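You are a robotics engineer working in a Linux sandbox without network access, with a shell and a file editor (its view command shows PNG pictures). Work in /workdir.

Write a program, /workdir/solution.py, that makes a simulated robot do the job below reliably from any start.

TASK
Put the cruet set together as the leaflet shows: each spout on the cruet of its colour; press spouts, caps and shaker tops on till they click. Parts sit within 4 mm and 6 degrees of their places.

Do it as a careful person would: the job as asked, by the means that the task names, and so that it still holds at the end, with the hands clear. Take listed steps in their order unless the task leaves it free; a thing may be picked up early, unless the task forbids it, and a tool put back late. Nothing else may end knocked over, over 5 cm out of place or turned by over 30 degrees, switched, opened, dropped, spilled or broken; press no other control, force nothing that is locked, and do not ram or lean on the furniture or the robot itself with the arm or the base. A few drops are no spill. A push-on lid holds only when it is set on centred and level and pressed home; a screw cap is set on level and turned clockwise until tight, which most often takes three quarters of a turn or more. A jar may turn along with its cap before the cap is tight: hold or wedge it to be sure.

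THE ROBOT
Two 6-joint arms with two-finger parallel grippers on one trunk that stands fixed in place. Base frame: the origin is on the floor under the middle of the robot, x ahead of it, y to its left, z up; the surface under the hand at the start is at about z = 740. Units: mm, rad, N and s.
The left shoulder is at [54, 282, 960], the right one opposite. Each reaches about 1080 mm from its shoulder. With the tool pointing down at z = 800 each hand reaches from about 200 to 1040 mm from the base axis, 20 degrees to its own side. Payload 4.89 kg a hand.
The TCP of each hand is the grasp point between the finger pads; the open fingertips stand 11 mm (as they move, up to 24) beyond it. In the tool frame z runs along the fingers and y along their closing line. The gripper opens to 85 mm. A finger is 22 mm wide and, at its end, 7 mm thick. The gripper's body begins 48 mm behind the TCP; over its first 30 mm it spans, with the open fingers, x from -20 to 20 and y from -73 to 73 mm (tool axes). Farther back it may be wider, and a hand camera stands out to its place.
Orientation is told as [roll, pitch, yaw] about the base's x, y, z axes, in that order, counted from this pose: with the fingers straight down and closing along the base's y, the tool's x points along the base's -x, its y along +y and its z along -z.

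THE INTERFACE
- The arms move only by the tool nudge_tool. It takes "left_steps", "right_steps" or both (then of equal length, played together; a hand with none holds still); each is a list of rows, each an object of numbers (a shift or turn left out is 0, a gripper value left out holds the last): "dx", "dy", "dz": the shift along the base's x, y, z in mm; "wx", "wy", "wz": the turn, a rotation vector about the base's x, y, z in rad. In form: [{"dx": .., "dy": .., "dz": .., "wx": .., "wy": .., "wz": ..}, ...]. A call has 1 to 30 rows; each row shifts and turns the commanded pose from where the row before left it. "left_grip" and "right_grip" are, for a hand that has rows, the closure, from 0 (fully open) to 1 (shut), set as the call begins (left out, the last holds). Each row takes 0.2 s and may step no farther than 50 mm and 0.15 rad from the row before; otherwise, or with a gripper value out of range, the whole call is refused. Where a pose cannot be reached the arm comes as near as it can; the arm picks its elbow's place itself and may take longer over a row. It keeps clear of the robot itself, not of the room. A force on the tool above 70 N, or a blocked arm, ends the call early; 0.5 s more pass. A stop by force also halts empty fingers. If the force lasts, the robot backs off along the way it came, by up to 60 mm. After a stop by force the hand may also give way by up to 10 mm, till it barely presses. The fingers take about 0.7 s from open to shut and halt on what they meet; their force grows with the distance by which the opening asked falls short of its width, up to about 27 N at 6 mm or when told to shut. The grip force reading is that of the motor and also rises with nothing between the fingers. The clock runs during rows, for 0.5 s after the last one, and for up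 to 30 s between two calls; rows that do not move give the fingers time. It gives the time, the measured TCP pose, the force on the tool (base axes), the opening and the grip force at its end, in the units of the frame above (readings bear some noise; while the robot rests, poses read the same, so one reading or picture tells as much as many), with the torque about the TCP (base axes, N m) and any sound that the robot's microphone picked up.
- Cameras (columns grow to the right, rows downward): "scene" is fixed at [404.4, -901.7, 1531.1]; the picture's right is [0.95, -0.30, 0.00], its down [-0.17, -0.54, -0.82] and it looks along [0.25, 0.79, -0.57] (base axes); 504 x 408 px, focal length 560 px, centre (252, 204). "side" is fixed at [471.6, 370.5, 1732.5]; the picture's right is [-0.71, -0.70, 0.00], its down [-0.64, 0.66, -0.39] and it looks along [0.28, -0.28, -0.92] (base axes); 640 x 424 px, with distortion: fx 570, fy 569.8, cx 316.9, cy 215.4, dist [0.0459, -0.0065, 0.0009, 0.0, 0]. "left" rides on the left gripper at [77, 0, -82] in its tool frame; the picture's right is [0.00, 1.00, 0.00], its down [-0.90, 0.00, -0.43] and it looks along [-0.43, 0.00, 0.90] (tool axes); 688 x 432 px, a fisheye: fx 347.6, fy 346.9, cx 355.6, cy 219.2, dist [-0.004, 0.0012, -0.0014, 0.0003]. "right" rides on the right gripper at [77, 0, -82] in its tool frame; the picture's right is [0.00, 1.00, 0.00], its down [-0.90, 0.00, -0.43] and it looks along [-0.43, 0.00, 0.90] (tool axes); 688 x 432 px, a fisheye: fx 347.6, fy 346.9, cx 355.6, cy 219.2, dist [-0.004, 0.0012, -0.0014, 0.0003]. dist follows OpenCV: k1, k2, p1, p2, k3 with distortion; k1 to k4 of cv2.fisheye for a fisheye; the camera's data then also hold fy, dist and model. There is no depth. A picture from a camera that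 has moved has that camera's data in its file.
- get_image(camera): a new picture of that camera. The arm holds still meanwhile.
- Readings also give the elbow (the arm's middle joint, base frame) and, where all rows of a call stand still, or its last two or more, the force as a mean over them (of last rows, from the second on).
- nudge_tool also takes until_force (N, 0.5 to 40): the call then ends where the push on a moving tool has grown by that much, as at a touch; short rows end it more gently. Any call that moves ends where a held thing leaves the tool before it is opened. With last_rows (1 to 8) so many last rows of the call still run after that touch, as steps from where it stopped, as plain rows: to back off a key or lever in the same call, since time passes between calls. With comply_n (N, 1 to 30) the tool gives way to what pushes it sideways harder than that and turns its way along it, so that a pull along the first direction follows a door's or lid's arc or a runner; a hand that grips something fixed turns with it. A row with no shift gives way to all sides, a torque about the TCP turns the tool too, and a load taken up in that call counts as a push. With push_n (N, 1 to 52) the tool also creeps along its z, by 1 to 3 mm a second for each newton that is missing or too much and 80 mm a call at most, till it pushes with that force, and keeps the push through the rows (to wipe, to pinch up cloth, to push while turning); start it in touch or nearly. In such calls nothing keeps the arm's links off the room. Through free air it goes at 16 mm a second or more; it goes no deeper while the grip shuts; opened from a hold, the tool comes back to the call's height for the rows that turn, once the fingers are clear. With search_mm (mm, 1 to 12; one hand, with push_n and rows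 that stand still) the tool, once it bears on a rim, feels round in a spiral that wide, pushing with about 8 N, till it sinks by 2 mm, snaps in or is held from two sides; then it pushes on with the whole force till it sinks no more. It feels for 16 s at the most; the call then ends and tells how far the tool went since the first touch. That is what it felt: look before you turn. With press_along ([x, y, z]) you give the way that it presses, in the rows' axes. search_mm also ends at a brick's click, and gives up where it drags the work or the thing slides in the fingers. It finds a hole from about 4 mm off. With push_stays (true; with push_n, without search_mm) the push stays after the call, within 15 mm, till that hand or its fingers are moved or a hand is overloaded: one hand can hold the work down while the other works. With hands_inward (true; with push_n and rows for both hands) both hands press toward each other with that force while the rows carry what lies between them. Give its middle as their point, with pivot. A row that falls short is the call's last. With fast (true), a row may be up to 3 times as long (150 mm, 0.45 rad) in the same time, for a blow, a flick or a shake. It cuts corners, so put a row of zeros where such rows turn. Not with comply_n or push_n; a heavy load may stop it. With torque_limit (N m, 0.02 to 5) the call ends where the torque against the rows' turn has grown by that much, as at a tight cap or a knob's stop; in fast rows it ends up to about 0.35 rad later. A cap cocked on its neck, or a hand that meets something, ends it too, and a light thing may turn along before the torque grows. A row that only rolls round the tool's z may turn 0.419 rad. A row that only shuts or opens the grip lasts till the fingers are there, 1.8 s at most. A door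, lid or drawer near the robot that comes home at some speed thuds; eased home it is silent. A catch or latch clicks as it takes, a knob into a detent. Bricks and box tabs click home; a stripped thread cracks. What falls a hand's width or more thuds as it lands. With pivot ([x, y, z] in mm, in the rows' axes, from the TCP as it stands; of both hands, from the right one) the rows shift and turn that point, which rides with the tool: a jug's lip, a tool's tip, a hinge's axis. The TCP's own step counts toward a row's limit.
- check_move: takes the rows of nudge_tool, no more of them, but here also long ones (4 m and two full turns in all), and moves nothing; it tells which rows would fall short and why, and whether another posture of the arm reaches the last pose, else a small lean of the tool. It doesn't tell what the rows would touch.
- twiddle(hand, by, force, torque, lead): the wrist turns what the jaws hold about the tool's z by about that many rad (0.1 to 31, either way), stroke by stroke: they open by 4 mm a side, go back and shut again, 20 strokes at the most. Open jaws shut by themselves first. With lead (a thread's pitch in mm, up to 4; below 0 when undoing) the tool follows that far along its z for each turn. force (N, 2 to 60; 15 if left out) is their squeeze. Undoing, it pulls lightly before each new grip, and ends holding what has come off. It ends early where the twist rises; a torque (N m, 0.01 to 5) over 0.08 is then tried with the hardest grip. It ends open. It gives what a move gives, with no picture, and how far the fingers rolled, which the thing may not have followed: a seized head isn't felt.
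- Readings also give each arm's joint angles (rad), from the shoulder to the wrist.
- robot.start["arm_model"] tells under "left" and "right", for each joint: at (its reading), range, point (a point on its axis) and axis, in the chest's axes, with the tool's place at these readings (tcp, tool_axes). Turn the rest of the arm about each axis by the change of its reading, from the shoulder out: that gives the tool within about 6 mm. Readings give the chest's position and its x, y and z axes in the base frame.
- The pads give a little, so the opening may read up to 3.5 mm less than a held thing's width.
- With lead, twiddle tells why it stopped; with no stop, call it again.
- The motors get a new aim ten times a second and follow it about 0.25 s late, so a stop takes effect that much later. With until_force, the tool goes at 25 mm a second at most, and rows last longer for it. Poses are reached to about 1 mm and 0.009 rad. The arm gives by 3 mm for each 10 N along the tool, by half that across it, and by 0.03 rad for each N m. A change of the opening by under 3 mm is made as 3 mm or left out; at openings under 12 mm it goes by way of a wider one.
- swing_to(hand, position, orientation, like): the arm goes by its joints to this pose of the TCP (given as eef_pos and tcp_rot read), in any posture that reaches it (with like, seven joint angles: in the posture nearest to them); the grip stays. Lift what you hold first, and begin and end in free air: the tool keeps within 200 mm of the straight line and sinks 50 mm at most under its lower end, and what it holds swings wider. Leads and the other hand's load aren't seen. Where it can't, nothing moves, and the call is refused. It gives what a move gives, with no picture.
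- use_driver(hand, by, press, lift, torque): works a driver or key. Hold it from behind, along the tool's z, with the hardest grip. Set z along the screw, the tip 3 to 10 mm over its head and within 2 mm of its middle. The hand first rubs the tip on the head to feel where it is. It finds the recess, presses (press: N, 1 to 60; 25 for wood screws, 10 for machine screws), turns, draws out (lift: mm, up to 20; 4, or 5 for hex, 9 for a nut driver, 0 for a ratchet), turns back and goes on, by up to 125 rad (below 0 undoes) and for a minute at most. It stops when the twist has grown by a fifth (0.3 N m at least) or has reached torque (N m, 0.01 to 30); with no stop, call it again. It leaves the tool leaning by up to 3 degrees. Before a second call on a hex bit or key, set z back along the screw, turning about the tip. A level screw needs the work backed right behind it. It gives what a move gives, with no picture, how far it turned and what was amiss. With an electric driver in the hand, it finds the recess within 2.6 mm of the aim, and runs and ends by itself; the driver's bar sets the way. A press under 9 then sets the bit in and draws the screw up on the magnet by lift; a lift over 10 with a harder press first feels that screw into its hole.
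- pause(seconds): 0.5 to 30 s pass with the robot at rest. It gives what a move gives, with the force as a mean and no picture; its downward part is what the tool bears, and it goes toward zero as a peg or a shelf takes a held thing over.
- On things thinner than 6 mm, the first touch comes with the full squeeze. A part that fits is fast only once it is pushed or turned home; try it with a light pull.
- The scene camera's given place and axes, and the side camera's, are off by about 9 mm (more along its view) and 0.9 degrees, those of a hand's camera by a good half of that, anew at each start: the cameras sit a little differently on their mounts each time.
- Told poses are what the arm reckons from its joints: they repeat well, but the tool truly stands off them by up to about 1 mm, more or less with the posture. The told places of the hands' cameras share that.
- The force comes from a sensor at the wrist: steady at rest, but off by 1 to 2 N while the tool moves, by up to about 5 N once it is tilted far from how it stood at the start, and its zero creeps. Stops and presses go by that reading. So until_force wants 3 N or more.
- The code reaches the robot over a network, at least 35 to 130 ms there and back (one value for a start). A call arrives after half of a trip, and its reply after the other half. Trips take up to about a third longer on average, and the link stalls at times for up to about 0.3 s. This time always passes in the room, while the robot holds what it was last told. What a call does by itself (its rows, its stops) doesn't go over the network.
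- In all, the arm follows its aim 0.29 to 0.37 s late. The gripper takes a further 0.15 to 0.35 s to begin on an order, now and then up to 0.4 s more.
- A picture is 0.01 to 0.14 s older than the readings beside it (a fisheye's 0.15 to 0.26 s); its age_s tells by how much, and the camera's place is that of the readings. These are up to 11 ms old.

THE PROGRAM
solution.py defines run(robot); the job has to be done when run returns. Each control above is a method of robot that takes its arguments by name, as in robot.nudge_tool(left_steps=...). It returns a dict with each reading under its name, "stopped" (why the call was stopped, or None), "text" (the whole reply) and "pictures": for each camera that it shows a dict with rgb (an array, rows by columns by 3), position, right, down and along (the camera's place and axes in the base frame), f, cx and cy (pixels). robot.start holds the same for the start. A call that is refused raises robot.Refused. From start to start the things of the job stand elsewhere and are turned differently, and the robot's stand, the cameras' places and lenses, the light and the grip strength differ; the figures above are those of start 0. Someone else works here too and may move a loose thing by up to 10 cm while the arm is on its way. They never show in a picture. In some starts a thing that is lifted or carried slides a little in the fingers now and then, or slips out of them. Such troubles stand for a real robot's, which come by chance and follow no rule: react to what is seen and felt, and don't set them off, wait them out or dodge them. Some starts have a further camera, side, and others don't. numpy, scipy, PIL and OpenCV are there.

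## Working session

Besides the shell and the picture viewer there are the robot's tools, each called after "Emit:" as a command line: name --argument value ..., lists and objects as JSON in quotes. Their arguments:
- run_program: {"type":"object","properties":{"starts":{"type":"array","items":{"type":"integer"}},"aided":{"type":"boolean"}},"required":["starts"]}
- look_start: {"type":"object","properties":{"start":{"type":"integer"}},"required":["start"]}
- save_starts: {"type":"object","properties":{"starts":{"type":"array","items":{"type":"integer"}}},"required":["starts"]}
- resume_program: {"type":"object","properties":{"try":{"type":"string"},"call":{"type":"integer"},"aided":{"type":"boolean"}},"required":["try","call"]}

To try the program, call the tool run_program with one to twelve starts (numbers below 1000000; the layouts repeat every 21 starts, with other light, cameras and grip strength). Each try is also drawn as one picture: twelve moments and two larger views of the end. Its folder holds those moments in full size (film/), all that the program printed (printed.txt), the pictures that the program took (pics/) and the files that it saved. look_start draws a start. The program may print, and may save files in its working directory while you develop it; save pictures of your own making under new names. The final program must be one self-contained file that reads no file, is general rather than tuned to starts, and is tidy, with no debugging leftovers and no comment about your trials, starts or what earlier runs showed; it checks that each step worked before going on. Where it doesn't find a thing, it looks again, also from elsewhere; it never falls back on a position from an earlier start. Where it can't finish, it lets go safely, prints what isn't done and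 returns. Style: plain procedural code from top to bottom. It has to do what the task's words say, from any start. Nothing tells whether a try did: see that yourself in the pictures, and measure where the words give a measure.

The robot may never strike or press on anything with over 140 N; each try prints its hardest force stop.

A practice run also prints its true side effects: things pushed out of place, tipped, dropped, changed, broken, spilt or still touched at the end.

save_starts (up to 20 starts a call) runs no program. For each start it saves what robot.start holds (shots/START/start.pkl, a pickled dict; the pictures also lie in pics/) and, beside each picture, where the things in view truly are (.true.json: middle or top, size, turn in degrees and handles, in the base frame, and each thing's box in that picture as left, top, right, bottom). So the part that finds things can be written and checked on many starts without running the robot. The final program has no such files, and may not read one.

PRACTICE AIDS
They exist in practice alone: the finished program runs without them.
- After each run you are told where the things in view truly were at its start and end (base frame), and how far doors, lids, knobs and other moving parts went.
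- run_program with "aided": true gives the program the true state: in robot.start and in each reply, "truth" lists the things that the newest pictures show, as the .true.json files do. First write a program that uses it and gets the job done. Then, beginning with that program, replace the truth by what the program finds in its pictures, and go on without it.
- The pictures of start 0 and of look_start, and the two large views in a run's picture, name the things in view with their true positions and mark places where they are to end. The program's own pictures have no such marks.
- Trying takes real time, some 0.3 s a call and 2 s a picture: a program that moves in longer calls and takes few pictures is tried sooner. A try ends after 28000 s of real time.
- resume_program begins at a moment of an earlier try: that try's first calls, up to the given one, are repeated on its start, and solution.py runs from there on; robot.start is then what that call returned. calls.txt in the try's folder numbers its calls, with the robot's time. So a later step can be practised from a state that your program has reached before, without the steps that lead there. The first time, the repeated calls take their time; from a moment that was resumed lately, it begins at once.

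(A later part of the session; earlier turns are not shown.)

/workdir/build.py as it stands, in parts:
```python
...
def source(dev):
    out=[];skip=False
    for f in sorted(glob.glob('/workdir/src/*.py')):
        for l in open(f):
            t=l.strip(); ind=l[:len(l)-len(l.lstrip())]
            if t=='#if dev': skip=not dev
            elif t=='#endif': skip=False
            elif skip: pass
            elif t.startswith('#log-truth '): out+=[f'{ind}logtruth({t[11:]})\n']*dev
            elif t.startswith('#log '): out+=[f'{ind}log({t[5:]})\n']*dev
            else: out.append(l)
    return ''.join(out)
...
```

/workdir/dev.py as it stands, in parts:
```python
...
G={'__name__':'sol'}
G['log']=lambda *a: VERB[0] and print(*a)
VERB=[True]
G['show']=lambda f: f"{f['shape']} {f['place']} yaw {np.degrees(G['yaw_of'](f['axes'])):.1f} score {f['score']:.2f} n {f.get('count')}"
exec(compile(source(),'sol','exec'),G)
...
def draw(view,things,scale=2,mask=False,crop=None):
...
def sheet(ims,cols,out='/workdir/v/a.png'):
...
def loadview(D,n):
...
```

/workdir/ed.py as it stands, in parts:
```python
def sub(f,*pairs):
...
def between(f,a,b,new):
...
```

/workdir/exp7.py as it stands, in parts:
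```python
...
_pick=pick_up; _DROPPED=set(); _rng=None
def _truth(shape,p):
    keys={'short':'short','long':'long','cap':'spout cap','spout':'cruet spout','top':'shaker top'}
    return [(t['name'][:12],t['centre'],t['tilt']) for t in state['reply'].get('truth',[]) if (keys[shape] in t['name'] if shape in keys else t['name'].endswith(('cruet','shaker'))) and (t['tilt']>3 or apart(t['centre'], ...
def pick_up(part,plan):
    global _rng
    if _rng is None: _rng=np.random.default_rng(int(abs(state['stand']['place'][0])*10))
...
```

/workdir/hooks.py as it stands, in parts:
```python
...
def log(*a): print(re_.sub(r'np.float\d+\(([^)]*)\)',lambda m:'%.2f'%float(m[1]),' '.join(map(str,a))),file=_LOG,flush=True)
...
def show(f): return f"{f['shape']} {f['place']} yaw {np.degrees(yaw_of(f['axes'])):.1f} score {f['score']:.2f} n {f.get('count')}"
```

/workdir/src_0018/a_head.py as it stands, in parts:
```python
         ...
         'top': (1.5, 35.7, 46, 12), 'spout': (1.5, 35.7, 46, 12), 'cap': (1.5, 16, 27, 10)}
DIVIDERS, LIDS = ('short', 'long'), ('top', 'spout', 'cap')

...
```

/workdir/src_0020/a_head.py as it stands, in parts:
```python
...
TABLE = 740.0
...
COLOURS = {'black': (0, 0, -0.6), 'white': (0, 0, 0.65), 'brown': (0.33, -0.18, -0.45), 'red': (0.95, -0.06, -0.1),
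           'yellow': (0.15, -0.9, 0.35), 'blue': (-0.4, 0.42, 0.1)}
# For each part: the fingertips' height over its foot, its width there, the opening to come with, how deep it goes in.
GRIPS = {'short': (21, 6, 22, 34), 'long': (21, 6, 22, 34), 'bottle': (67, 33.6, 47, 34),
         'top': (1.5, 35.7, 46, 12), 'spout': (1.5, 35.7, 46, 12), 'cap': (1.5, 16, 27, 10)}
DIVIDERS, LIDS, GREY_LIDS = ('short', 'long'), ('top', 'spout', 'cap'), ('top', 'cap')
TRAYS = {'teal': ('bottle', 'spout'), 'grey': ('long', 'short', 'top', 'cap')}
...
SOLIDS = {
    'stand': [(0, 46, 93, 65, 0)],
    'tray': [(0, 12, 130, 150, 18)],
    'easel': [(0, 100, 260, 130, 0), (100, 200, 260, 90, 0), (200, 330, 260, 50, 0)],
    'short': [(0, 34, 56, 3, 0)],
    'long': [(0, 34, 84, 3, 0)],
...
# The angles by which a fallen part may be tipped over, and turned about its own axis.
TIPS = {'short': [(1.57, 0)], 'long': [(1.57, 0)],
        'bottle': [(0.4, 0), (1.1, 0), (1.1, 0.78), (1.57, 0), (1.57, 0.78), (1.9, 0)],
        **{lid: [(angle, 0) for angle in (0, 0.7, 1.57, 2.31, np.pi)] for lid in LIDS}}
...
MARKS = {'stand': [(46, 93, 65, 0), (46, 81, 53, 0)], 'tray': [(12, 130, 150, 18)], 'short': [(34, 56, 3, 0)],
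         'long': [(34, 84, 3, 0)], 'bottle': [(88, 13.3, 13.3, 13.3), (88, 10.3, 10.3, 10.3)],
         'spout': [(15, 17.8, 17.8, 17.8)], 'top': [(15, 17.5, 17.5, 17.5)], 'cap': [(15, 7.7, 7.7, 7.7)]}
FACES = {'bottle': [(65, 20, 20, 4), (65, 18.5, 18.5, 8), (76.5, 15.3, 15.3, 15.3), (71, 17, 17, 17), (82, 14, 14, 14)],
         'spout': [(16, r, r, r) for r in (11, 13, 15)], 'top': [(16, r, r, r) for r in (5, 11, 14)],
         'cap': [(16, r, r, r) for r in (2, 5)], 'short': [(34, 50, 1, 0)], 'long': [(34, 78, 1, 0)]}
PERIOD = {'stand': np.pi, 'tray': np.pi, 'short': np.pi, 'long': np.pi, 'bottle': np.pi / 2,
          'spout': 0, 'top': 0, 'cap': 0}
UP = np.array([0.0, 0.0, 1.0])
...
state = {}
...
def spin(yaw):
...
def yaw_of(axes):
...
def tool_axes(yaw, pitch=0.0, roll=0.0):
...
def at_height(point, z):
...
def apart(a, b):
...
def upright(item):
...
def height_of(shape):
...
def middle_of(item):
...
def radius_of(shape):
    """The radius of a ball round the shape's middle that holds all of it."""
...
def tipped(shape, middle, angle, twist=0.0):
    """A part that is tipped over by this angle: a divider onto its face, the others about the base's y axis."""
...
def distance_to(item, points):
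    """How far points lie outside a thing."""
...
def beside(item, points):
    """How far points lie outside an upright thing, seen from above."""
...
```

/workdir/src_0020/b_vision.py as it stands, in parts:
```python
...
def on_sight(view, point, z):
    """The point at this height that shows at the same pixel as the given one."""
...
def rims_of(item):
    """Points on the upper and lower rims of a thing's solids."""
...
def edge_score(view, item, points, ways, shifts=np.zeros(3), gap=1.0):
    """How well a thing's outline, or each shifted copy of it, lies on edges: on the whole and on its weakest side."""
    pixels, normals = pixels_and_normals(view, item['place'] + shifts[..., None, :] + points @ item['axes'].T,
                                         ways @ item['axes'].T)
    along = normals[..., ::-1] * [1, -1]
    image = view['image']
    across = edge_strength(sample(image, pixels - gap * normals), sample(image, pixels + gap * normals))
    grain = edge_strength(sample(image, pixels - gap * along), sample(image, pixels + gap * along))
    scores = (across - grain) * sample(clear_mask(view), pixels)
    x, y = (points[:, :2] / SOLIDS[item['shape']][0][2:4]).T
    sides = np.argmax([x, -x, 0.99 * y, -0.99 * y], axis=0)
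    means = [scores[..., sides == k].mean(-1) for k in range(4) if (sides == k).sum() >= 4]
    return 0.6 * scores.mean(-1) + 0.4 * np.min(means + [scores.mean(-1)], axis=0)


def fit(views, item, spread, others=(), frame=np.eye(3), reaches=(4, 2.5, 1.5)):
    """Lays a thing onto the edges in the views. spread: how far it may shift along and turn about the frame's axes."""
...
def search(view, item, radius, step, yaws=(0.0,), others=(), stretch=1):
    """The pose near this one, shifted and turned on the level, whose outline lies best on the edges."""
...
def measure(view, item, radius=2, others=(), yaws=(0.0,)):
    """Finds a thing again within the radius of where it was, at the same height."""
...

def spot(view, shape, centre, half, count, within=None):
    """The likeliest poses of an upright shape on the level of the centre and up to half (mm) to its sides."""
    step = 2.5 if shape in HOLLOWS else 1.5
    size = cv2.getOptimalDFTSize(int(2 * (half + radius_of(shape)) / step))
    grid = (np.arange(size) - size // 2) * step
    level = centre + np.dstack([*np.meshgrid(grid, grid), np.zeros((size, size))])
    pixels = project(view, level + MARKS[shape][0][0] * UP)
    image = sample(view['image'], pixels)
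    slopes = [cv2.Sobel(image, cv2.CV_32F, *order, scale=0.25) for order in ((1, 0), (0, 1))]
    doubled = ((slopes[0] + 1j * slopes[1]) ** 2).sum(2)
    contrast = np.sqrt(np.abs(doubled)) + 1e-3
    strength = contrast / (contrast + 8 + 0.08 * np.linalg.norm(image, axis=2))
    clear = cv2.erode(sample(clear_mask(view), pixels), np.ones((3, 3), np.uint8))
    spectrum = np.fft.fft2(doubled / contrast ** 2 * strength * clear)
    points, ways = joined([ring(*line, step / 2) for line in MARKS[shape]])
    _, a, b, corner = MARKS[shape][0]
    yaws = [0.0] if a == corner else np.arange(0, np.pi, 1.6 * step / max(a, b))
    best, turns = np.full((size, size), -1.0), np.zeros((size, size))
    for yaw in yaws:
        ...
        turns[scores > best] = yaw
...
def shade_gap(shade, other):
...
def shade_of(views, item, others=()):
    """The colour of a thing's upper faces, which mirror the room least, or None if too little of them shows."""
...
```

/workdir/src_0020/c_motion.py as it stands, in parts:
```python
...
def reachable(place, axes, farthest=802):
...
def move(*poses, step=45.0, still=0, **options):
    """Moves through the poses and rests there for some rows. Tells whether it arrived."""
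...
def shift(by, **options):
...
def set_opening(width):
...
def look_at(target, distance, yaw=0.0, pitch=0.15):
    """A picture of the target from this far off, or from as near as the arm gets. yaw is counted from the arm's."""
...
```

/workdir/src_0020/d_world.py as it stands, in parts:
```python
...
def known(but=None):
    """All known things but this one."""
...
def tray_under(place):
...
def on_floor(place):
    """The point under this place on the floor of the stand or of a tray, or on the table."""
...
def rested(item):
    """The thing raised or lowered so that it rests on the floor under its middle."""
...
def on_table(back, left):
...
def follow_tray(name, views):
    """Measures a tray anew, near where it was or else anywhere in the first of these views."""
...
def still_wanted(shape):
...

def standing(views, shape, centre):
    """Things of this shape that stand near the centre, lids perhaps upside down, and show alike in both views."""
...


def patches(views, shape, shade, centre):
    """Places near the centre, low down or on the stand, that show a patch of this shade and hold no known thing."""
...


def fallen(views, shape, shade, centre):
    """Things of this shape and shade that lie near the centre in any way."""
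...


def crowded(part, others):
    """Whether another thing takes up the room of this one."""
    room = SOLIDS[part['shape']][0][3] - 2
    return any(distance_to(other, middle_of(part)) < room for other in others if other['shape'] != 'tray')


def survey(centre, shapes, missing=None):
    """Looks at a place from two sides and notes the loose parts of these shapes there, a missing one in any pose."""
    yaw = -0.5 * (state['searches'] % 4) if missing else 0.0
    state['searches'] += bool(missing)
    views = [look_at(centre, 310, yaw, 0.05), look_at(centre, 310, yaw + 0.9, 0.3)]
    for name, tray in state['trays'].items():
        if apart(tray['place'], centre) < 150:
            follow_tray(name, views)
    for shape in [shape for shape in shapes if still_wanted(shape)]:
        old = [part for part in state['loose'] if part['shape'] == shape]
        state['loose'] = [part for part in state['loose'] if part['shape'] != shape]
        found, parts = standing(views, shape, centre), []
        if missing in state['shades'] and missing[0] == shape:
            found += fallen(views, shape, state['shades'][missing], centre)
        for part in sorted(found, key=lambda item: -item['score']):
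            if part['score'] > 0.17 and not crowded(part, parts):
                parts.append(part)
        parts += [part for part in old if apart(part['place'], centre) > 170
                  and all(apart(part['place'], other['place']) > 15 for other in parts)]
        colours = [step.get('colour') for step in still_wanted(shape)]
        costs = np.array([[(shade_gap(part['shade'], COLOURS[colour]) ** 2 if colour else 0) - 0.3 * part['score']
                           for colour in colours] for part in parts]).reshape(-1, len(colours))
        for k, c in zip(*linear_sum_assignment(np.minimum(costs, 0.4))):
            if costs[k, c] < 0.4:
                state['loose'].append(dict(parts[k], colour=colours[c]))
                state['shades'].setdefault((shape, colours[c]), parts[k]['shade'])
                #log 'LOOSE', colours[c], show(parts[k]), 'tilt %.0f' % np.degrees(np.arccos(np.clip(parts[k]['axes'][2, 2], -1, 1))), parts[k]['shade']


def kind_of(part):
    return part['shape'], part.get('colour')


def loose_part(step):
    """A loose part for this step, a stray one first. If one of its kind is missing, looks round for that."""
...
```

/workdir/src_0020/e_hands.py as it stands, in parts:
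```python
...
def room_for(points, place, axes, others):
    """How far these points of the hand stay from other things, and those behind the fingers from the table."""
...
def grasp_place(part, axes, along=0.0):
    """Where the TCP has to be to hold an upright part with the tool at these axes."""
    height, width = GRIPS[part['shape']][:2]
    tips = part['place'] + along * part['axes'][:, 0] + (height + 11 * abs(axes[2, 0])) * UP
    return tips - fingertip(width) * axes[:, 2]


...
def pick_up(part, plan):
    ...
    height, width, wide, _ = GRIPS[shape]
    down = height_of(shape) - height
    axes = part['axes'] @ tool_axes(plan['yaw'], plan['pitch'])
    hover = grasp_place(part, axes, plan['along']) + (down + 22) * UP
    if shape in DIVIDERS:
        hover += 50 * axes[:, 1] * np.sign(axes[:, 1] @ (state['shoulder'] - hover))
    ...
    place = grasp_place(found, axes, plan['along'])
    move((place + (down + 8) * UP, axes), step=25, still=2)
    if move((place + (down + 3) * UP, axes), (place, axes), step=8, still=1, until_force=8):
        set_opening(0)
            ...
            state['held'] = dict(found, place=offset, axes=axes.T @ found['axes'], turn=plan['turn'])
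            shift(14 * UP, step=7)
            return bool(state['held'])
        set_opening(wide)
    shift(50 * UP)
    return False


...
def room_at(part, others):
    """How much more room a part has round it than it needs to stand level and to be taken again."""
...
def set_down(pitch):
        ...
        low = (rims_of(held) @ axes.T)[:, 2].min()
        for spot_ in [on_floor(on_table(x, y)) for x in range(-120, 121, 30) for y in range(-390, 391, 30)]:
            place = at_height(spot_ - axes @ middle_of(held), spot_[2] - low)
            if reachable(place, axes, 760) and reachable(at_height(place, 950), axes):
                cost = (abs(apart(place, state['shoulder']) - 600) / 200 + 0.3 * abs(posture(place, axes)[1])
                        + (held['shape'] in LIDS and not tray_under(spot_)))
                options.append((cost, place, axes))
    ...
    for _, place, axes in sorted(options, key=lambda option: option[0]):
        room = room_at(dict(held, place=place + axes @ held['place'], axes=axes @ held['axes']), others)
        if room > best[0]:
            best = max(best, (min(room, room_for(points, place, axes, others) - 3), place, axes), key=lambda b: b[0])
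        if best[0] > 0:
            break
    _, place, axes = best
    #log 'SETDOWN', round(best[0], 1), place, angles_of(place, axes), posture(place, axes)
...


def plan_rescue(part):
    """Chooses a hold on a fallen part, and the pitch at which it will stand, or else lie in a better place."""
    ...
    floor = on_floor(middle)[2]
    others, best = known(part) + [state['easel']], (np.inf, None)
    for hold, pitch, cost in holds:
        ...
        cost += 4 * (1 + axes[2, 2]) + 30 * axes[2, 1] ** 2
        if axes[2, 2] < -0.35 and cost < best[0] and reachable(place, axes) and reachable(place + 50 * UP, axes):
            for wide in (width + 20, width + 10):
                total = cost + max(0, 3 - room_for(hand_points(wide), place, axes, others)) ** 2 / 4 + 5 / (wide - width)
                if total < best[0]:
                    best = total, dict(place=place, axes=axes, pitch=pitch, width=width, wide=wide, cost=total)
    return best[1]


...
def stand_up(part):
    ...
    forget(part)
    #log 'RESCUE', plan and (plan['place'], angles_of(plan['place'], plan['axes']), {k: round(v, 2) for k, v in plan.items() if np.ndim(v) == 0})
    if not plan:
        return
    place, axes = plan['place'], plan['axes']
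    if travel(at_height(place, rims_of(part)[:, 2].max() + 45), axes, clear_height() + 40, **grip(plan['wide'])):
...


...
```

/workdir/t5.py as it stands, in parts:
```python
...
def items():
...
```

```bash
cd /workdir && python3 - <<'E'
from ed import *
sub('a_head.py',
("""           'yellow': (0.15, -0.9, 0.35), 'blue': (-0.4, 0.42, 0.1)}
""","""           'yellow': (0.15, -0.9, 0.35), 'blue': (-0.4, 0.42, 0.1)}
HUES = {'short': (0.35, -0.27), 'long': (0.35, -0.27), 'top': (0, 0), 'cap': (0, 0)}
"""),
("DIVIDERS, LIDS, GREY_LIDS = ('short', 'long'), ('top', 'spout', 'cap'), ('top', 'cap')","DIVIDERS, LIDS = ('short', 'long'), ('top', 'spout', 'cap')"),
("""         'spout': [(15, 17.8, 17.8, 17.8)], 'top': [(15, 17.5, 17.5, 17.5)], 'cap': [(15, 7.7, 7.7, 7.7)]}
""","""         'spout': [(15, 17.8, 17.8, 17.8)], 'top': [(15, 17.5, 17.5, 17.5)], 'cap': [(15, 7.7, 7.7, 7.7)]}
FLAT_MARKS = {'short': [(6, 56, 17, 0)], 'long': [(6, 84, 17, 0)]}
"""),
("""TIPS = {'short': [(1.57, 0)], 'long': [(1.57, 0)],
        'bottle': [(0.4, 0),""","""TIPS = {'short': [(1.57, 0)], 'long': [(1.57, 0)],
        'bottle': [(0.2, 0),"""))
sub('b_vision.py',
("""    x, y = (points[:, :2] / SOLIDS[item['shape']][0][2:4]).T
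""","""    half = np.r_[SOLIDS[item['shape']][0][2:4], height_of(item['shape']) / 2]
    x, y = np.delete(points / half - UP, np.abs(item['axes'][2]).argmax(), axis=1).T
"""),
("def spot(view, shape, centre, half, count, within=None):","def spot(view, shape, centre, half, count, within=None, marks=MARKS):"),
("""    \"\"\"The likeliest poses of an upright shape on the level""","""    \"\"\"The likeliest poses of a shape on the level"""),
("level + MARKS[shape][0][0] * UP","level + marks[shape][0][0] * UP"),
("for line in MARKS[shape]])\n    _, a, b, corner = MARKS[shape][0]","for line in marks[shape]])\n    _, a, b, corner = marks[shape][0]"))
sub('a_head.py',("'bottle': [(0.2, 0),","'bottle': [(0.4, 0),"))
between('d_world.py','def standing(','def patches(','''def crowded(part, others):
    """Whether another thing takes up the room of this one."""
    room = SOLIDS[part['shape']][0][3] - 2
    return any(distance_to(other, middle_of(part)) < room for other in others if other['shape'] != 'tray')


def upright_guesses(view, shape, centre):
    """Upright things of this shape that the view seems to show near the centre, on a floor or on the stand's rim."""
    tray = tray_under(centre) if shape in DIVIDERS else None
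    mark, stand, guesses = MARKS[shape][0][0] * UP, state['stand'], []
    for guess in spot(view, shape, on_floor(centre), 200, len(still_wanted(shape)) + 5, tray):
        seen = guess['place'] + mark
        guesses.append(dict(guess, place=on_floor(on_sight(view, seen, (on_floor(seen) + mark)[2]))))
        on_rim = on_sight(view, seen, (stand['place'] + mark)[2] + height_of('stand')) - mark
        if beside(stand, on_rim) < 0:
            guesses.append(dict(guess, place=on_rim))
    return guesses


def standing(views, shape, centre):
    """Things of this shape that stand near the centre, lids perhaps upside down, and show alike in both views."""
    others, found = known(), []
    yaws = np.arange(0, np.pi / 2, 0.13) if shape == 'bottle' else [0.0]
    for view in views:
        for guess in upright_guesses(view, shape, centre):
            guess = measure(view, guess, 3, others, yaws)
            if shape in DIVIDERS:
                guess = measure(view, search(view, guess, 1, 1, others=others, stretch=45), 1, others)
            shade = shade_of(views, guess, others)
            if shade is None or crowded(guess, others) or np.hypot(*(shade[:2] - HUES.get(shape, shade[:2]))) > 0.3:
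                continue
            for pose in [guess] + [tipped(shape, middle_of(guess), np.pi)] * (shape in ('top', 'cap')):
                fits = [fit([each], pose, [0.7, 0.7, 0, 0, 0, 0.01 * bool(PERIOD[shape])], others) for each in views]
                scores = [each['score'] for each in fits if each['count']] or [0]
                found.append(dict(pose, score=min(scores) - 0.12 * (len(scores) < 2), shade=shade))
    return [part for part in found if part['score'] > (0.17 if tray_under(part['place']) else 0.22)]


def survey(centre, shapes, yaw=0.0):
    """Looks at a place from two sides and notes the parts of these shapes that stand there. Gives the views."""
    views = [look_at(centre, 310, yaw, 0.05), look_at(centre, 310, yaw + 0.9, 0.3)]
    for name, tray in state['trays'].items():
        if apart(tray['place'], centre) < 150:
            follow_tray(name, views)
    for shape in [shape for shape in shapes if still_wanted(shape)]:
        old, parts = [part for part in state['loose'] if part['shape'] == shape], []
        state['loose'] = [part for part in state['loose'] if part['shape'] != shape]
        for part in sorted(standing(views, shape, centre), key=lambda item: -item['score']):
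            if not crowded(part, parts):
                parts.append(part)
        parts += [part for part in old if apart(part['place'], centre) > 170
                  and all(apart(part['place'], other['place']) > 15 for other in parts)]
        colours = [step.get('colour') for step in still_wanted(shape)]
        costs = np.array([[(shade_gap(part['shade'], COLOURS[colour]) ** 2 if colour else 0) - 0.3 * part['score']
                           for colour in colours] for part in parts]).reshape(-1, len(colours))
        for k, c in zip(*linear_sum_assignment(np.minimum(costs, 0.4))):
            if costs[k, c] < 0.4:
                state['loose'].append(dict(parts[k], colour=colours[c]))
                state['shades'].setdefault((shape, colours[c]), parts[k]['shade'])
                #log 'LOOSE', colours[c], show(parts[k]), 'tilt %.0f' % np.degrees(np.arccos(np.clip(parts[k]['axes'][2, 2], -1, 1))), parts[k]['shade']
    return views


''')
between('d_world.py','def fallen(',None,'''def lying_at(views, shape, shade, place):
    """The likeliest pose, of any kind, of a thing of this shape and shade near this place. Score 0 if there is none."""
    others, guesses, best = known(), [], dict(score=0.0)
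    step = np.clip(radius_of(shape) / 9, 1.5, 4)
    yaws = np.arange(0, 2 * np.pi, 1.6 * step / radius_of(shape))
    for tip in TIPS[shape]:
        low = middle_of(rested(tipped(shape, place, *tip)))[2]
        for z in [low] + [place[2]] * bool(place[2] > low + 15 and beside(state['stand'], place) < 10):
            for view in views:
                guess = dict(tipped(shape, on_sight(view, place, z), *tip), level=shape in LIDS and z == low)
                guesses.append(search(view, guess, 0.4 * radius_of(shape) + 5, step,
                                      yaws if np.sin(tip[0]) > 0.1 else [0], others))
    for guess in sorted(guesses, key=lambda item: -item['score'])[:5]:
        sway = 0.02 if guess['level'] else 0.15
        for reaches in ((9, 6), (6, 4), (4, 2.5, 1.5)):
            if shape in DIVIDERS:
                guess = search(views[0], guess, 1, 1, (0, np.pi), others, stretch=40)
            guess = fit(views, guess, [5, 5, 5, sway, sway, 0.15], others, reaches=reaches)
        seen = shade_of(views, guess, others)
        alike = seen is not None and shade_gap(seen, shade) < 0.25 + 0.25 * np.hypot(*shade[:2])
        free = (all(distance_to(other, rims_of(guess)).min() > -4 for other in others + [state['easel']])
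                and not crowded(guess, [other for other in others if other['shape'] == shape]))
        #log '  fallen?', show(guess), 'tilt %.0f' % np.degrees(np.arccos(np.clip(guess['axes'][2, 2], -1, 1))), seen, free
        if alike and free and guess['score'] > best['score']:
            best = dict(guess, shade=shade)
    return best


def find_fallen(views, kind, centre):
    """Looks for a part of this kind that lies near the centre, and notes it if a nearer look bears it out."""
    shape, shade, guesses = kind[0], state['shades'][kind], []
    places = patches(views, shape, shade, centre)
    if shape in DIVIDERS:
        places = [guess['place'] + 3 * UP for view in views
                  for guess in spot(view, shape, on_floor(centre), 200, 3, marks=FLAT_MARKS)] + places[:6]
    for place in places:
        guesses.append(lying_at(views, shape, shade, place))
        if guesses[-1]['score'] > 0.32:
            break
    for guess in sorted([guess for guess in guesses if guess['score'] > 0.17], key=lambda item: -item['score'])[:2]:
        near = [look_at(middle_of(guess), 200, yaw, pitch) for yaw, pitch in ((0, 0.25), (-0.8, -0.25), (0.8, -0.25))]
        part = lying_at(near, shape, shade, middle_of(guess))
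        #log 'FALLEN', show(guess), '->', part['score'] and (show(part), 'middle', middle_of(part), 'tilt %.0f' % np.degrees(np.arccos(np.clip(part['axes'][2, 2], -1, 1))))
        if part['score'] > 0.21:
            state['loose'].append(dict(part, colour=kind[1]))
            return


def kind_of(part):
    return part['shape'], part.get('colour')


def missing(kind):
    """Whether fewer loose parts of this kind are known than are still wanted."""
    wanted = sum(kind_of(step) == kind for step in still_wanted(kind[0]))
    return sum(kind_of(part) == kind for part in state['loose']) < wanted


def loose_part(step):
    """A loose part for this step, a stray one first. If one of its kind is missing, looks round for that."""
    kind, home = kind_of(step), 'teal' if step['shape'] in TRAYS['teal'] else 'grey'
    places = [state.pop('last seen')] * 2 if 'last seen' in state else []
    places += [state['trays'][home]['place']] if state['trays'] else []
    places += [on_table(-40, left) for left in (0, 200, -200, 400, -400)]
    for place in places:
        if missing(kind):
            views = survey(place, TRAYS[home], -0.5 * (state['searches'] % 4))
            state['searches'] += 1
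            if missing(kind) and kind in state['shades']:
                find_fallen(views, kind, place)
            #log-search kind, place
    return min((part for part in state['loose'] if kind_of(part) == kind), default=None, key=lambda part: (
        upright(part), bool(tray_under(part['place'])), apart(part['place'], state['shoulder'])))
''')
sub('e_hands.py',
("""        room = room_at(dict(held, place=place + axes @ held['place'], axes=axes @ held['axes']), others)
        if room > best[0]:
            best = max(best, (min(room, room_for(points, place, axes, others) - 3), place, axes), key=lambda b: b[0])
        if best[0] > 0:
            break
""","""        part = dict(held, place=place + axes @ held['place'], axes=axes @ held['axes'])
        room = room_at(part, others)
        if room > best[0]:
            room = min(room, room_for(points, place, axes, others) - 3)
        if room > best[0] and not upright(part):
            room = min(room, 3.5 - plan_rescue(part)['cost'])
        if room > best[0]:
            best = room, place, axes
        if room > 0:
            break
"""),
("others, best = known(part) + [state['easel']], (np.inf, None)","others, best = known(part) + [state['easel']], dict(cost=np.inf)"),
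("cost < best[0] and reachable(place, axes) and reachable(place + 50 * UP, axes)","cost < best['cost'] and reachable(place, axes) and reachable(place + 50 * UP, axes)"),
("""                if total < best[0]:
                    best = total, dict(place=place, axes=axes, pitch=pitch, width=width, wide=wide, cost=total)
    return best[1]
""","""                if total < best['cost']:
                    best = dict(place=place, axes=axes, pitch=pitch, width=width, wide=wide, cost=total)
    return best
"""),
("""plan and (plan['place'], angles_of""","""plan['cost'] < 99 and (plan['place'], angles_of"""),
("""    if not plan:
        return
    place, axes = plan['place'], plan['axes']""","""    if plan['cost'] > 12:
        return
    place, axes = plan['place'], plan['axes']"""),
("spot_ in [on_floor","site in [on_floor"),("at_height(spot_ - axes @ middle_of(held), spot_[2] - low)","at_height(site - axes @ middle_of(held), site[2] - low)"),("tray_under(spot_)","tray_under(site)"))
s=open('build.py').read()
s=s.replace("""            elif t.startswith('#log '):""","""            elif t.startswith('#log-search '): out+=[f'{ind}logsearch({t[12:]})\\n']*dev
            elif t.startswith('#log '):""")
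open('build.py','w').write(s)
s=open('hooks.py').read()
s+='''def _truth(shape,p):
    keys={'short':'short','long':'long','cap':'spout cap','spout':'cruet spout','top':'shaker top'}
    return [(t['name'][:12],t['centre'],t['tilt']) for t in state['reply'].get('truth',[]) if (keys[shape] in t['name'] if shape in keys else t['name'].endswith(('cruet','shaker'))) and (t['tilt']>3 or apart(t['centre'],p)<60)]
def logsearch(kind,place): log('SURVEYED',place,_truth(kind[0],place))
'''
open('hooks.py','w').write(s)
s=open('dev.py').read()
s=s.replace("VERB=[True]","VERB=[True]\nG['logsearch']=G['logtruth']=lambda *a: None")
open('dev.py','w').write(s)
E
cat > t12.py <<'E'
from dev import *
import time,sys
VERB[0]=False
D='runs/019_start55/'
d=lambda f:f"{f['score']:.2f} {middle_of(f).round()} t{np.degrees(np.arccos(np.clip(f['axes'][2,2],-1,1))):.0f}" if f['score'] else '0'
def load(n):
    vs=[loadview(D,n-1),loadview(D,n)]; state.update(vs[1]['state']); 
    v=vs[0]; centre=on_sight(v,v['eye']+v['tool']@np.array([-0.31,0,0.95]),TABLE)
    return vs,centre
for n in (18,20):
    vs,c=load(n); state['loose']=[p for p in state['loose'] if p['shape']!='short']
    print(n,c,[d(f) for f in standing(vs,'short',c)])
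for n in (62,64,66,68):
    vs,c=load(n); t0=time.time(); shade=state['shades']['long',None]
    places=[g['place']+3*UP for v in vs for g in spot(v,'long',on_floor(c),200,3,marks=FLAT_MARKS)]
    print(n,c,[(p.round().tolist(),d(lying_at(vs,'long',shade,p))) for p in places],time.time()-t0,[t['centre'] for t in vs[1]['truth'] if 'long' in t['name']])
E
python3 t12.py
```

```text
18 [533.71 570.31 740.  ] []
20 [533.81 568.27 740.  ] []
62 [593.  714.6 740. ] [([621.0, 731.0, 747.0], '0.34 [620. 729. 754.] t83'), ([719.0, 608.0, 747.0], '0'), ([686.0, 535.0, 747.0], '0'), ([620.0, 728.0, 747.0], '0.34 [620. 729. 754.] t83'), ([786.0, 670.0, 747.0], '0'), ([509.0, 697.0, 747.0], '0.12 [502. 664. 747.] t87')] 35.02117681503296 [[620.0, 729.0, 755.0]]
64 [612.64 733.44 740.  ] [([671.0, 726.0, 747.0], '0'), ([686.0, 549.0, 747.0], '0'), ([719.0, 607.0, 747.0], '0'), ([671.0, 726.0, 747.0], '0'), ([721.0, 606.0, 747.0], '0'), ([688.0, 583.0, 747.0], '0')] 36.72221398353577 [[673.0, 725.0, 743.0]]
66 [611.12 728.72 740.  ] [([671.0, 727.0, 747.0], '0'), ([806.0, 678.0, 747.0], '0'), ([638.0, 757.0, 747.0], '0.18 [667. 727. 754.] t68'), ([671.0, 726.0, 747.0], '0.18 [667. 727. 754.] t68'), ([688.0, 544.0, 747.0], '0'), ([721.0, 606.0, 747.0], '0')] 34.27676844596863 [[673.0, 725.0, 743.0]]
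68 [678.37 475.82 740.  ] [([725.0, 390.0, 743.0], '0'), ([690.0, 527.0, 743.0], '0'), ([690.0, 444.0, 743.0], '0'), ([690.0, 515.0, 743.0], '0'), ([654.0, 486.0, 743.0], '0'), ([725.0, 393.0, 743.0], '0')] 34.910048961639404 [[673.0, 725.0, 743.0]]
```

```bash
cd /workdir && python3 - <<'E'
s=open('t12.py').read()
s=s[:s.index('for n in (18,20)')]+'''
ims=[]
vs,c=load(18); state['loose']=[p for p in state['loose'] if p['shape']!='short']
for v in vs:
    gs=upright_guesses(v,'short',c); print([(g['place'].round().tolist(),round(np.degrees(yaw_of(g['axes'])))) for g in gs])
    ims.append(draw(v,[],3,crop=(np.array([529,572,803.]),110)))
print([t for t in vs[1]['truth'] if 'short' in t['name']],state['stand']['place'],yaw_of(state['stand']['axes']))
vs,c=load(64); VERB[0]=True; shade=state['shades']['long',None]; print(shade)
import cProfile,pstats
pr=cProfile.Profile(); pr.enable()
lying_at(vs,'long',shade,np.array([671,726,747.]))
pr.disable(); pstats.Stats(pr).sort_stats('cumtime').print_stats(14)
ims+=[draw(v,[],3,crop=(np.array([671,726,743.]),110)) for v in vs]
print([t for t in vs[1]['truth'] if 'long' in t['name']])
sheet(ims,2)
'''
open('t13.py','w').write(s)
E
python3 t13.py 2>&1 | cut -c1-260
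```

```text
[([548.0, 375.0, 740.0], 177), ([574.0, 506.0, 752.0], 86), ([560.0, 508.0, 786.0], 86), ([424.0, 685.0, 740.0], 172), ([472.0, 679.0, 740.0], 172), ([369.0, 763.0, 744.0], 83), ([520.0, 673.0, 740.0], 172)]
[([608.0, 757.0, 744.0], 83), ([553.0, 679.0, 740.0], 172), ([574.0, 507.0, 752.0], 86), ([569.0, 515.0, 786.0], 86), ([688.0, 447.0, 740.0], 91), ([493.0, 680.0, 740.0], 172), ([688.0, 494.0, 740.0], 91)]
[{'name': 'short divider', 'centre': [576.0, 507.0, 769.0], 'size': [112.0, 6.0, 34.0], 'yaw': -95.0, 'tilt': 0, 'foot_top_z': [752.0, 786.0]}, {'name': 'short divider', 'centre': [529.0, 572.0, 803.0], 'size': [112.0, 6.0, 34.0], 'yaw': -98.0, 'tilt': 0, 'foo
[ 0.35 -0.35 -0.28]
  fallen? long [657.52 728.12 735.69] yaw 77.3 score 0.31 n 644 tilt 72 [ 0.4  -0.39 -0.51] False
  fallen? long [655.69 728.31 739.91] yaw 75.7 score 0.29 n 726 tilt 74 [ 0.38 -0.38 -0.49] False
         712620 function calls (712078 primitive calls) in 5.411 seconds

   Ordered by: cumulative time
   List reduced from 234 to 14 due to restriction <14>

   ncalls  tottime  percall  cumtime  percall filename:lineno(function)
        1    0.000    0.000    5.411    5.411 sol:875(lying_at)
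        8    0.081    0.010    5.168    0.646 sol:381(search)
      194    0.437    0.002    4.180    0.022 sol:328(edge_score)
      222    0.218    0.001    1.854    0.008 sol:298(pixels_and_normals)
      854    1.278    0.001    1.391    0.002 sol:189(project)
     8777    1.351    0.000    1.351    0.000 {method 'reduce' of 'numpy.ufunc' objects}
      416    0.082    0.000    1.169    0.003 sol:305(edge_strength)
      194    0.034    0.000    0.975    0.005 sol:274(outline)
      198    0.111    0.001    0.715    0.004 sol:261(in_sight)
     1256    0.020    0.000    0.689    0.001 sol:202(sample)
     1256    0.539    0.000    0.539    0.000 {remap}
      438    0.085    0.000    0.232    0.001 sol:154(distance_to)


[{'name': 'long divider', 'centre': [673.0, 725.0, 743.0], 'size': [168.0, 6.0, 34.0], 'yaw': -102.0, 'tilt': 90, 'foot_top_z': [740.0, 746.0]}]
```

View /workdir/v/a.png

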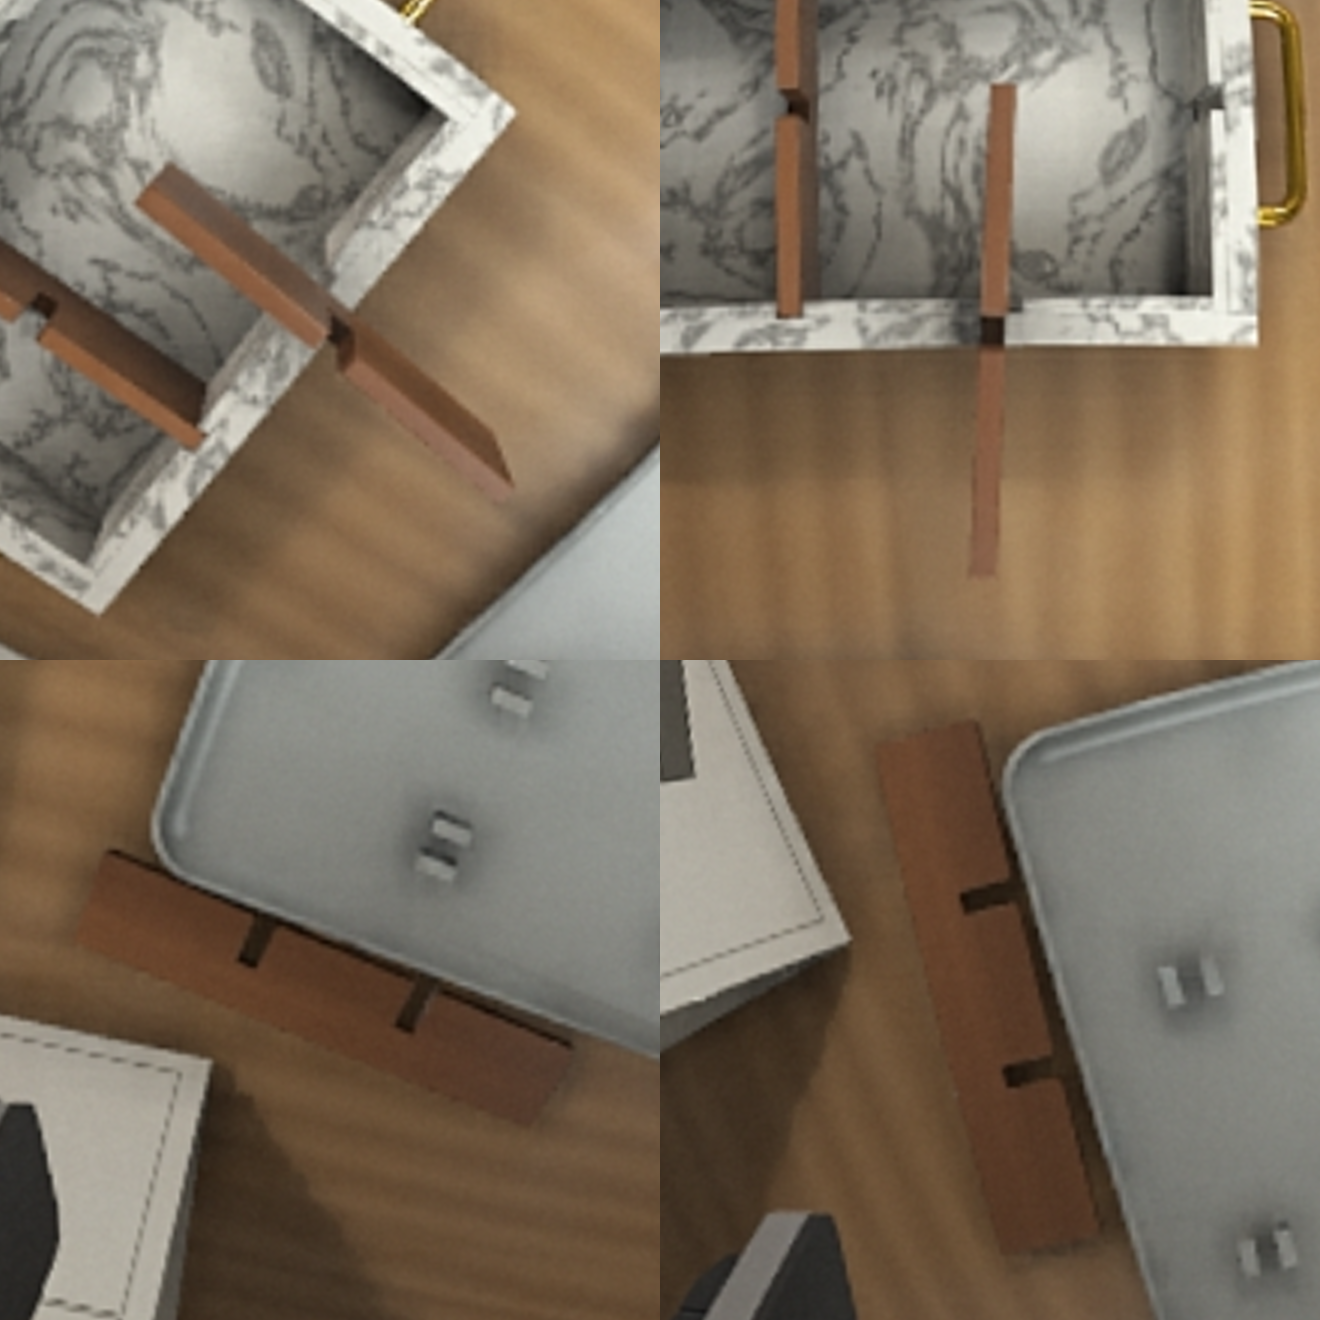

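```bash
cd /workdir && python3 - <<'E'
from ed import *
sub('a_head.py',
("""TIPS = {'short': [(1.57, 0)], 'long': [(1.57, 0)],
        'bottle': [(0.4, 0), (1.1, 0),""","""TIPS = {'short': [(0, 0), (1.57, 0)], 'long': [(0, 0), (1.57, 0)],
        'bottle': [(0, 0), (0.4, 0), (1.1, 0),"""))
between('d_world.py','def upright_guesses(','def survey(','''def standing(views, shape, centre):
    """Things of this shape that stand near the centre, lids perhaps upside down, and show alike in both views."""
    others, found = known(), []
    yaws = np.arange(0, np.pi / 2, 0.13) if shape == 'bottle' else [0.0]
    tray = tray_under(centre) if shape in DIVIDERS else None
    mark = MARKS[shape][0][0]
    for view in views:
        for guess in spot(view, shape, on_floor(centre), 200, len(still_wanted(shape)) + 5, tray):
            place = on_floor(on_sight(view, guess['place'] + mark * UP, on_floor(guess['place'])[2] + mark))
            guess = measure(view, dict(guess, place=place), 3, others, yaws)
            if shape in DIVIDERS:
                guess = measure(view, search(view, guess, 1, 1, others=others, stretch=45), 1, others)
            shade = shade_of(views, guess, others)
            if shade is None or crowded(guess, others) or np.hypot(*(shade[:2] - HUES.get(shape, shade[:2]))) > 0.3:
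                continue
            for pose in [guess] + [tipped(shape, middle_of(guess), np.pi)] * (shape in ('top', 'cap')):
                fits = [fit([each], pose, [0.7, 0.7, 0, 0, 0, 0.01 * bool(PERIOD[shape])], others) for each in views]
                scores = [each['score'] for each in fits if each['count']] or [0]
                found.append(dict(pose, score=min(scores) - 0.12 * (len(scores) < 2), shade=shade))
    return [part for part in found if part['score'] > (0.17 if tray_under(part['place']) else 0.22)]


''')
between('d_world.py','def lying_at(','def find_fallen(','''def lying_at(views, shape, shade, place):
    """The likeliest pose, of any kind, of a thing of this shape and shade near this place. Score 0 if there is none."""
    others, guesses, best = known(), [], dict(score=0.0)
    size, by_stand = radius_of(shape), beside(state['stand'], place) < 30
    step = np.clip(size / 9, 1.5, 4)
    for tip in TIPS[shape]:
        span = 2 * np.pi if np.sin(tip[0]) > 0.1 and shape not in DIVIDERS else PERIOD[shape]
        low = middle_of(rested(tipped(shape, place, *tip)))[2]
        for z in [low] + [place[2]] * bool(by_stand and place[2] > low + 15):
            for view in views:
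                guess = dict(tipped(shape, on_sight(view, place, z), *tip), level=shape != 'bottle' and z == low)
                guesses.append(search(view, guess, 0.4 * size + 5, step, np.arange(0, span + 0.01, 1.6 * step / size),
                                      others))
    guesses = sorted(guesses, key=lambda item: -item['score'])[:5]
    for guess in guesses + [dict(guess, level=False) for guess in guesses if guess['level'] and shape in DIVIDERS]:
        spread = [5, 5, 1, 0.02, 0.02, 0.15] if guess['level'] else [5, 5, 5, 0.15, 0.15, 0.15]
        for reaches in ((9, 6), (6, 4), (4, 2.5, 1.5)):
            if shape in DIVIDERS:
                guess = search(views[0], guess, 1, 1, (0, np.pi), others, stretch=40)
            guess = fit(views, guess, spread, others, reaches=reaches)
        seen, rims = shade_of(views, guess, others), rims_of(guess)
        alike = seen is not None and shade_gap(seen, shade) < 0.25 + 0.25 * np.hypot(*shade[:2])
        free = (all(distance_to(other, rims).min() > -4 for other in others) and rims[:, 2].min() > TABLE - 4
                and beside(state['easel'], rims).min() > -60
                and not crowded(guess, [other for other in others if other['shape'] == shape]))
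        #log '  fallen?', show(guess), 'tilt %.0f' % np.degrees(np.arccos(np.clip(guess['axes'][2, 2], -1, 1))), seen, free
        if alike and free and guess['score'] > best['score']:
            best = dict(guess, shade=shade)
    return best


''')
sub('d_world.py',("""        if part['score'] > 0.21:
            state['loose'].append(dict(part, colour=kind[1]))
""","""        if part['score'] > 0.21:
            axes = spin(yaw_of(part['axes'])) if part['axes'][2, 2] > 0.995 else part['axes']
            state['loose'].append(dict(part, axes=axes, colour=kind[1]))
"""))
sub('e_hands.py',
("""    tips = part['place'] + along * part['axes'][:, 0] + (height + 11 * abs(axes[2, 0])) * UP
""","""    tips = part['place'] + part['axes'] @ [along, 0, height + 11 * abs(axes[:, 0] @ part['axes'][:, 2])]
"""),
("""    down = height_of(shape) - height
    axes = part['axes'] @ tool_axes(plan['yaw'], plan['pitch'])
    hover = grasp_place(part, axes, plan['along']) + (down + 22) * UP
""","""    down, up = height_of(shape) - height, part['axes'][:, 2]
    axes = part['axes'] @ tool_axes(plan['yaw'], plan['pitch'])
    hover = grasp_place(part, axes, plan['along']) + (down + 22) * up
"""),
("""    move((place + (down + 8) * UP, axes), step=25, still=2)
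    if move((place + (down + 3) * UP, axes), (place, axes)""","""    move((place + (down + 8) * up, axes), step=25, still=2)
    if move((place + (down + 3) * up, axes), (place, axes)"""),
("            shift(14 * UP, step=7)\n","            shift(14 * up, step=7)\n"),
("""        set_opening(wide)
    shift(50 * UP)""","""        set_opening(wide)
    shift(50 * up)"""))
s=open('t12.py').read()
s=s[:s.index('for n in (18,20)')]+'''
for n,shape in ((18,'short'),(20,'short'),(62,'long'),(64,'long'),(66,'long')):
    if str(n) not in sys.argv: continue
    vs,c=load(n); t0=time.time(); shade=state['shades'][shape,None]; state['loose']=[p for p in state['loose'] if p['shape']!=shape]
    places=[g['place']+3*UP for v in vs for g in spot(v,shape,on_floor(c),200,3,marks=FLAT_MARKS)]+patches(vs,shape,shade,c)[:6]
    T=[t['centre'] for t in vs[1]['truth'] if shape in t['name']][-1]
    print(n,T,[(k,p.round().tolist(),d(lying_at(vs,shape,shade,p))) for k,p in enumerate(places) if apart(p,T)<60],time.time()-t0)
'''
open('t13.py','w').write(s)
E
python3 t13.py 18 20 62 > o0.txt 2>&1 & cd /workdir && python3 t13.py 64 66 > o1.txt 2>&1; wait; cat o0.txt o1.txt
```

```text
18 [529.0, 572.0, 803.0] [] 1.1023285388946533
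20 [529.0, 572.0, 803.0] [(2, [555.0, 520.0, 755.0], '0')] 2.6021933555603027
62 [620.0, 729.0, 755.0] [(0, [621.0, 731.0, 747.0], '0.34 [620. 729. 754.] t87'), (3, [620.0, 728.0, 747.0], '0.34 [620. 729. 754.] t87')] 9.286616086959839
64 [673.0, 725.0, 743.0] [(0, [671.0, 726.0, 747.0], '0.12 [645. 722. 757.] t8'), (3, [671.0, 726.0, 747.0], '0.12 [645. 722. 757.] t8'), (9, [665.0, 666.0, 773.0], '0.15 [658. 671. 749.] t84')] 14.208573579788208
66 [673.0, 725.0, 743.0] [(0, [671.0, 727.0, 747.0], '0.28 [672. 725. 743.] t87'), (2, [638.0, 757.0, 747.0], '0.26 [668. 727. 751.] t82'), (3, [671.0, 726.0, 747.0], '0.27 [672. 725. 744.] t87'), (9, [671.0, 696.0, 773.0], '0.32 [673. 725. 742.] t88')] 16.122259855270386
```

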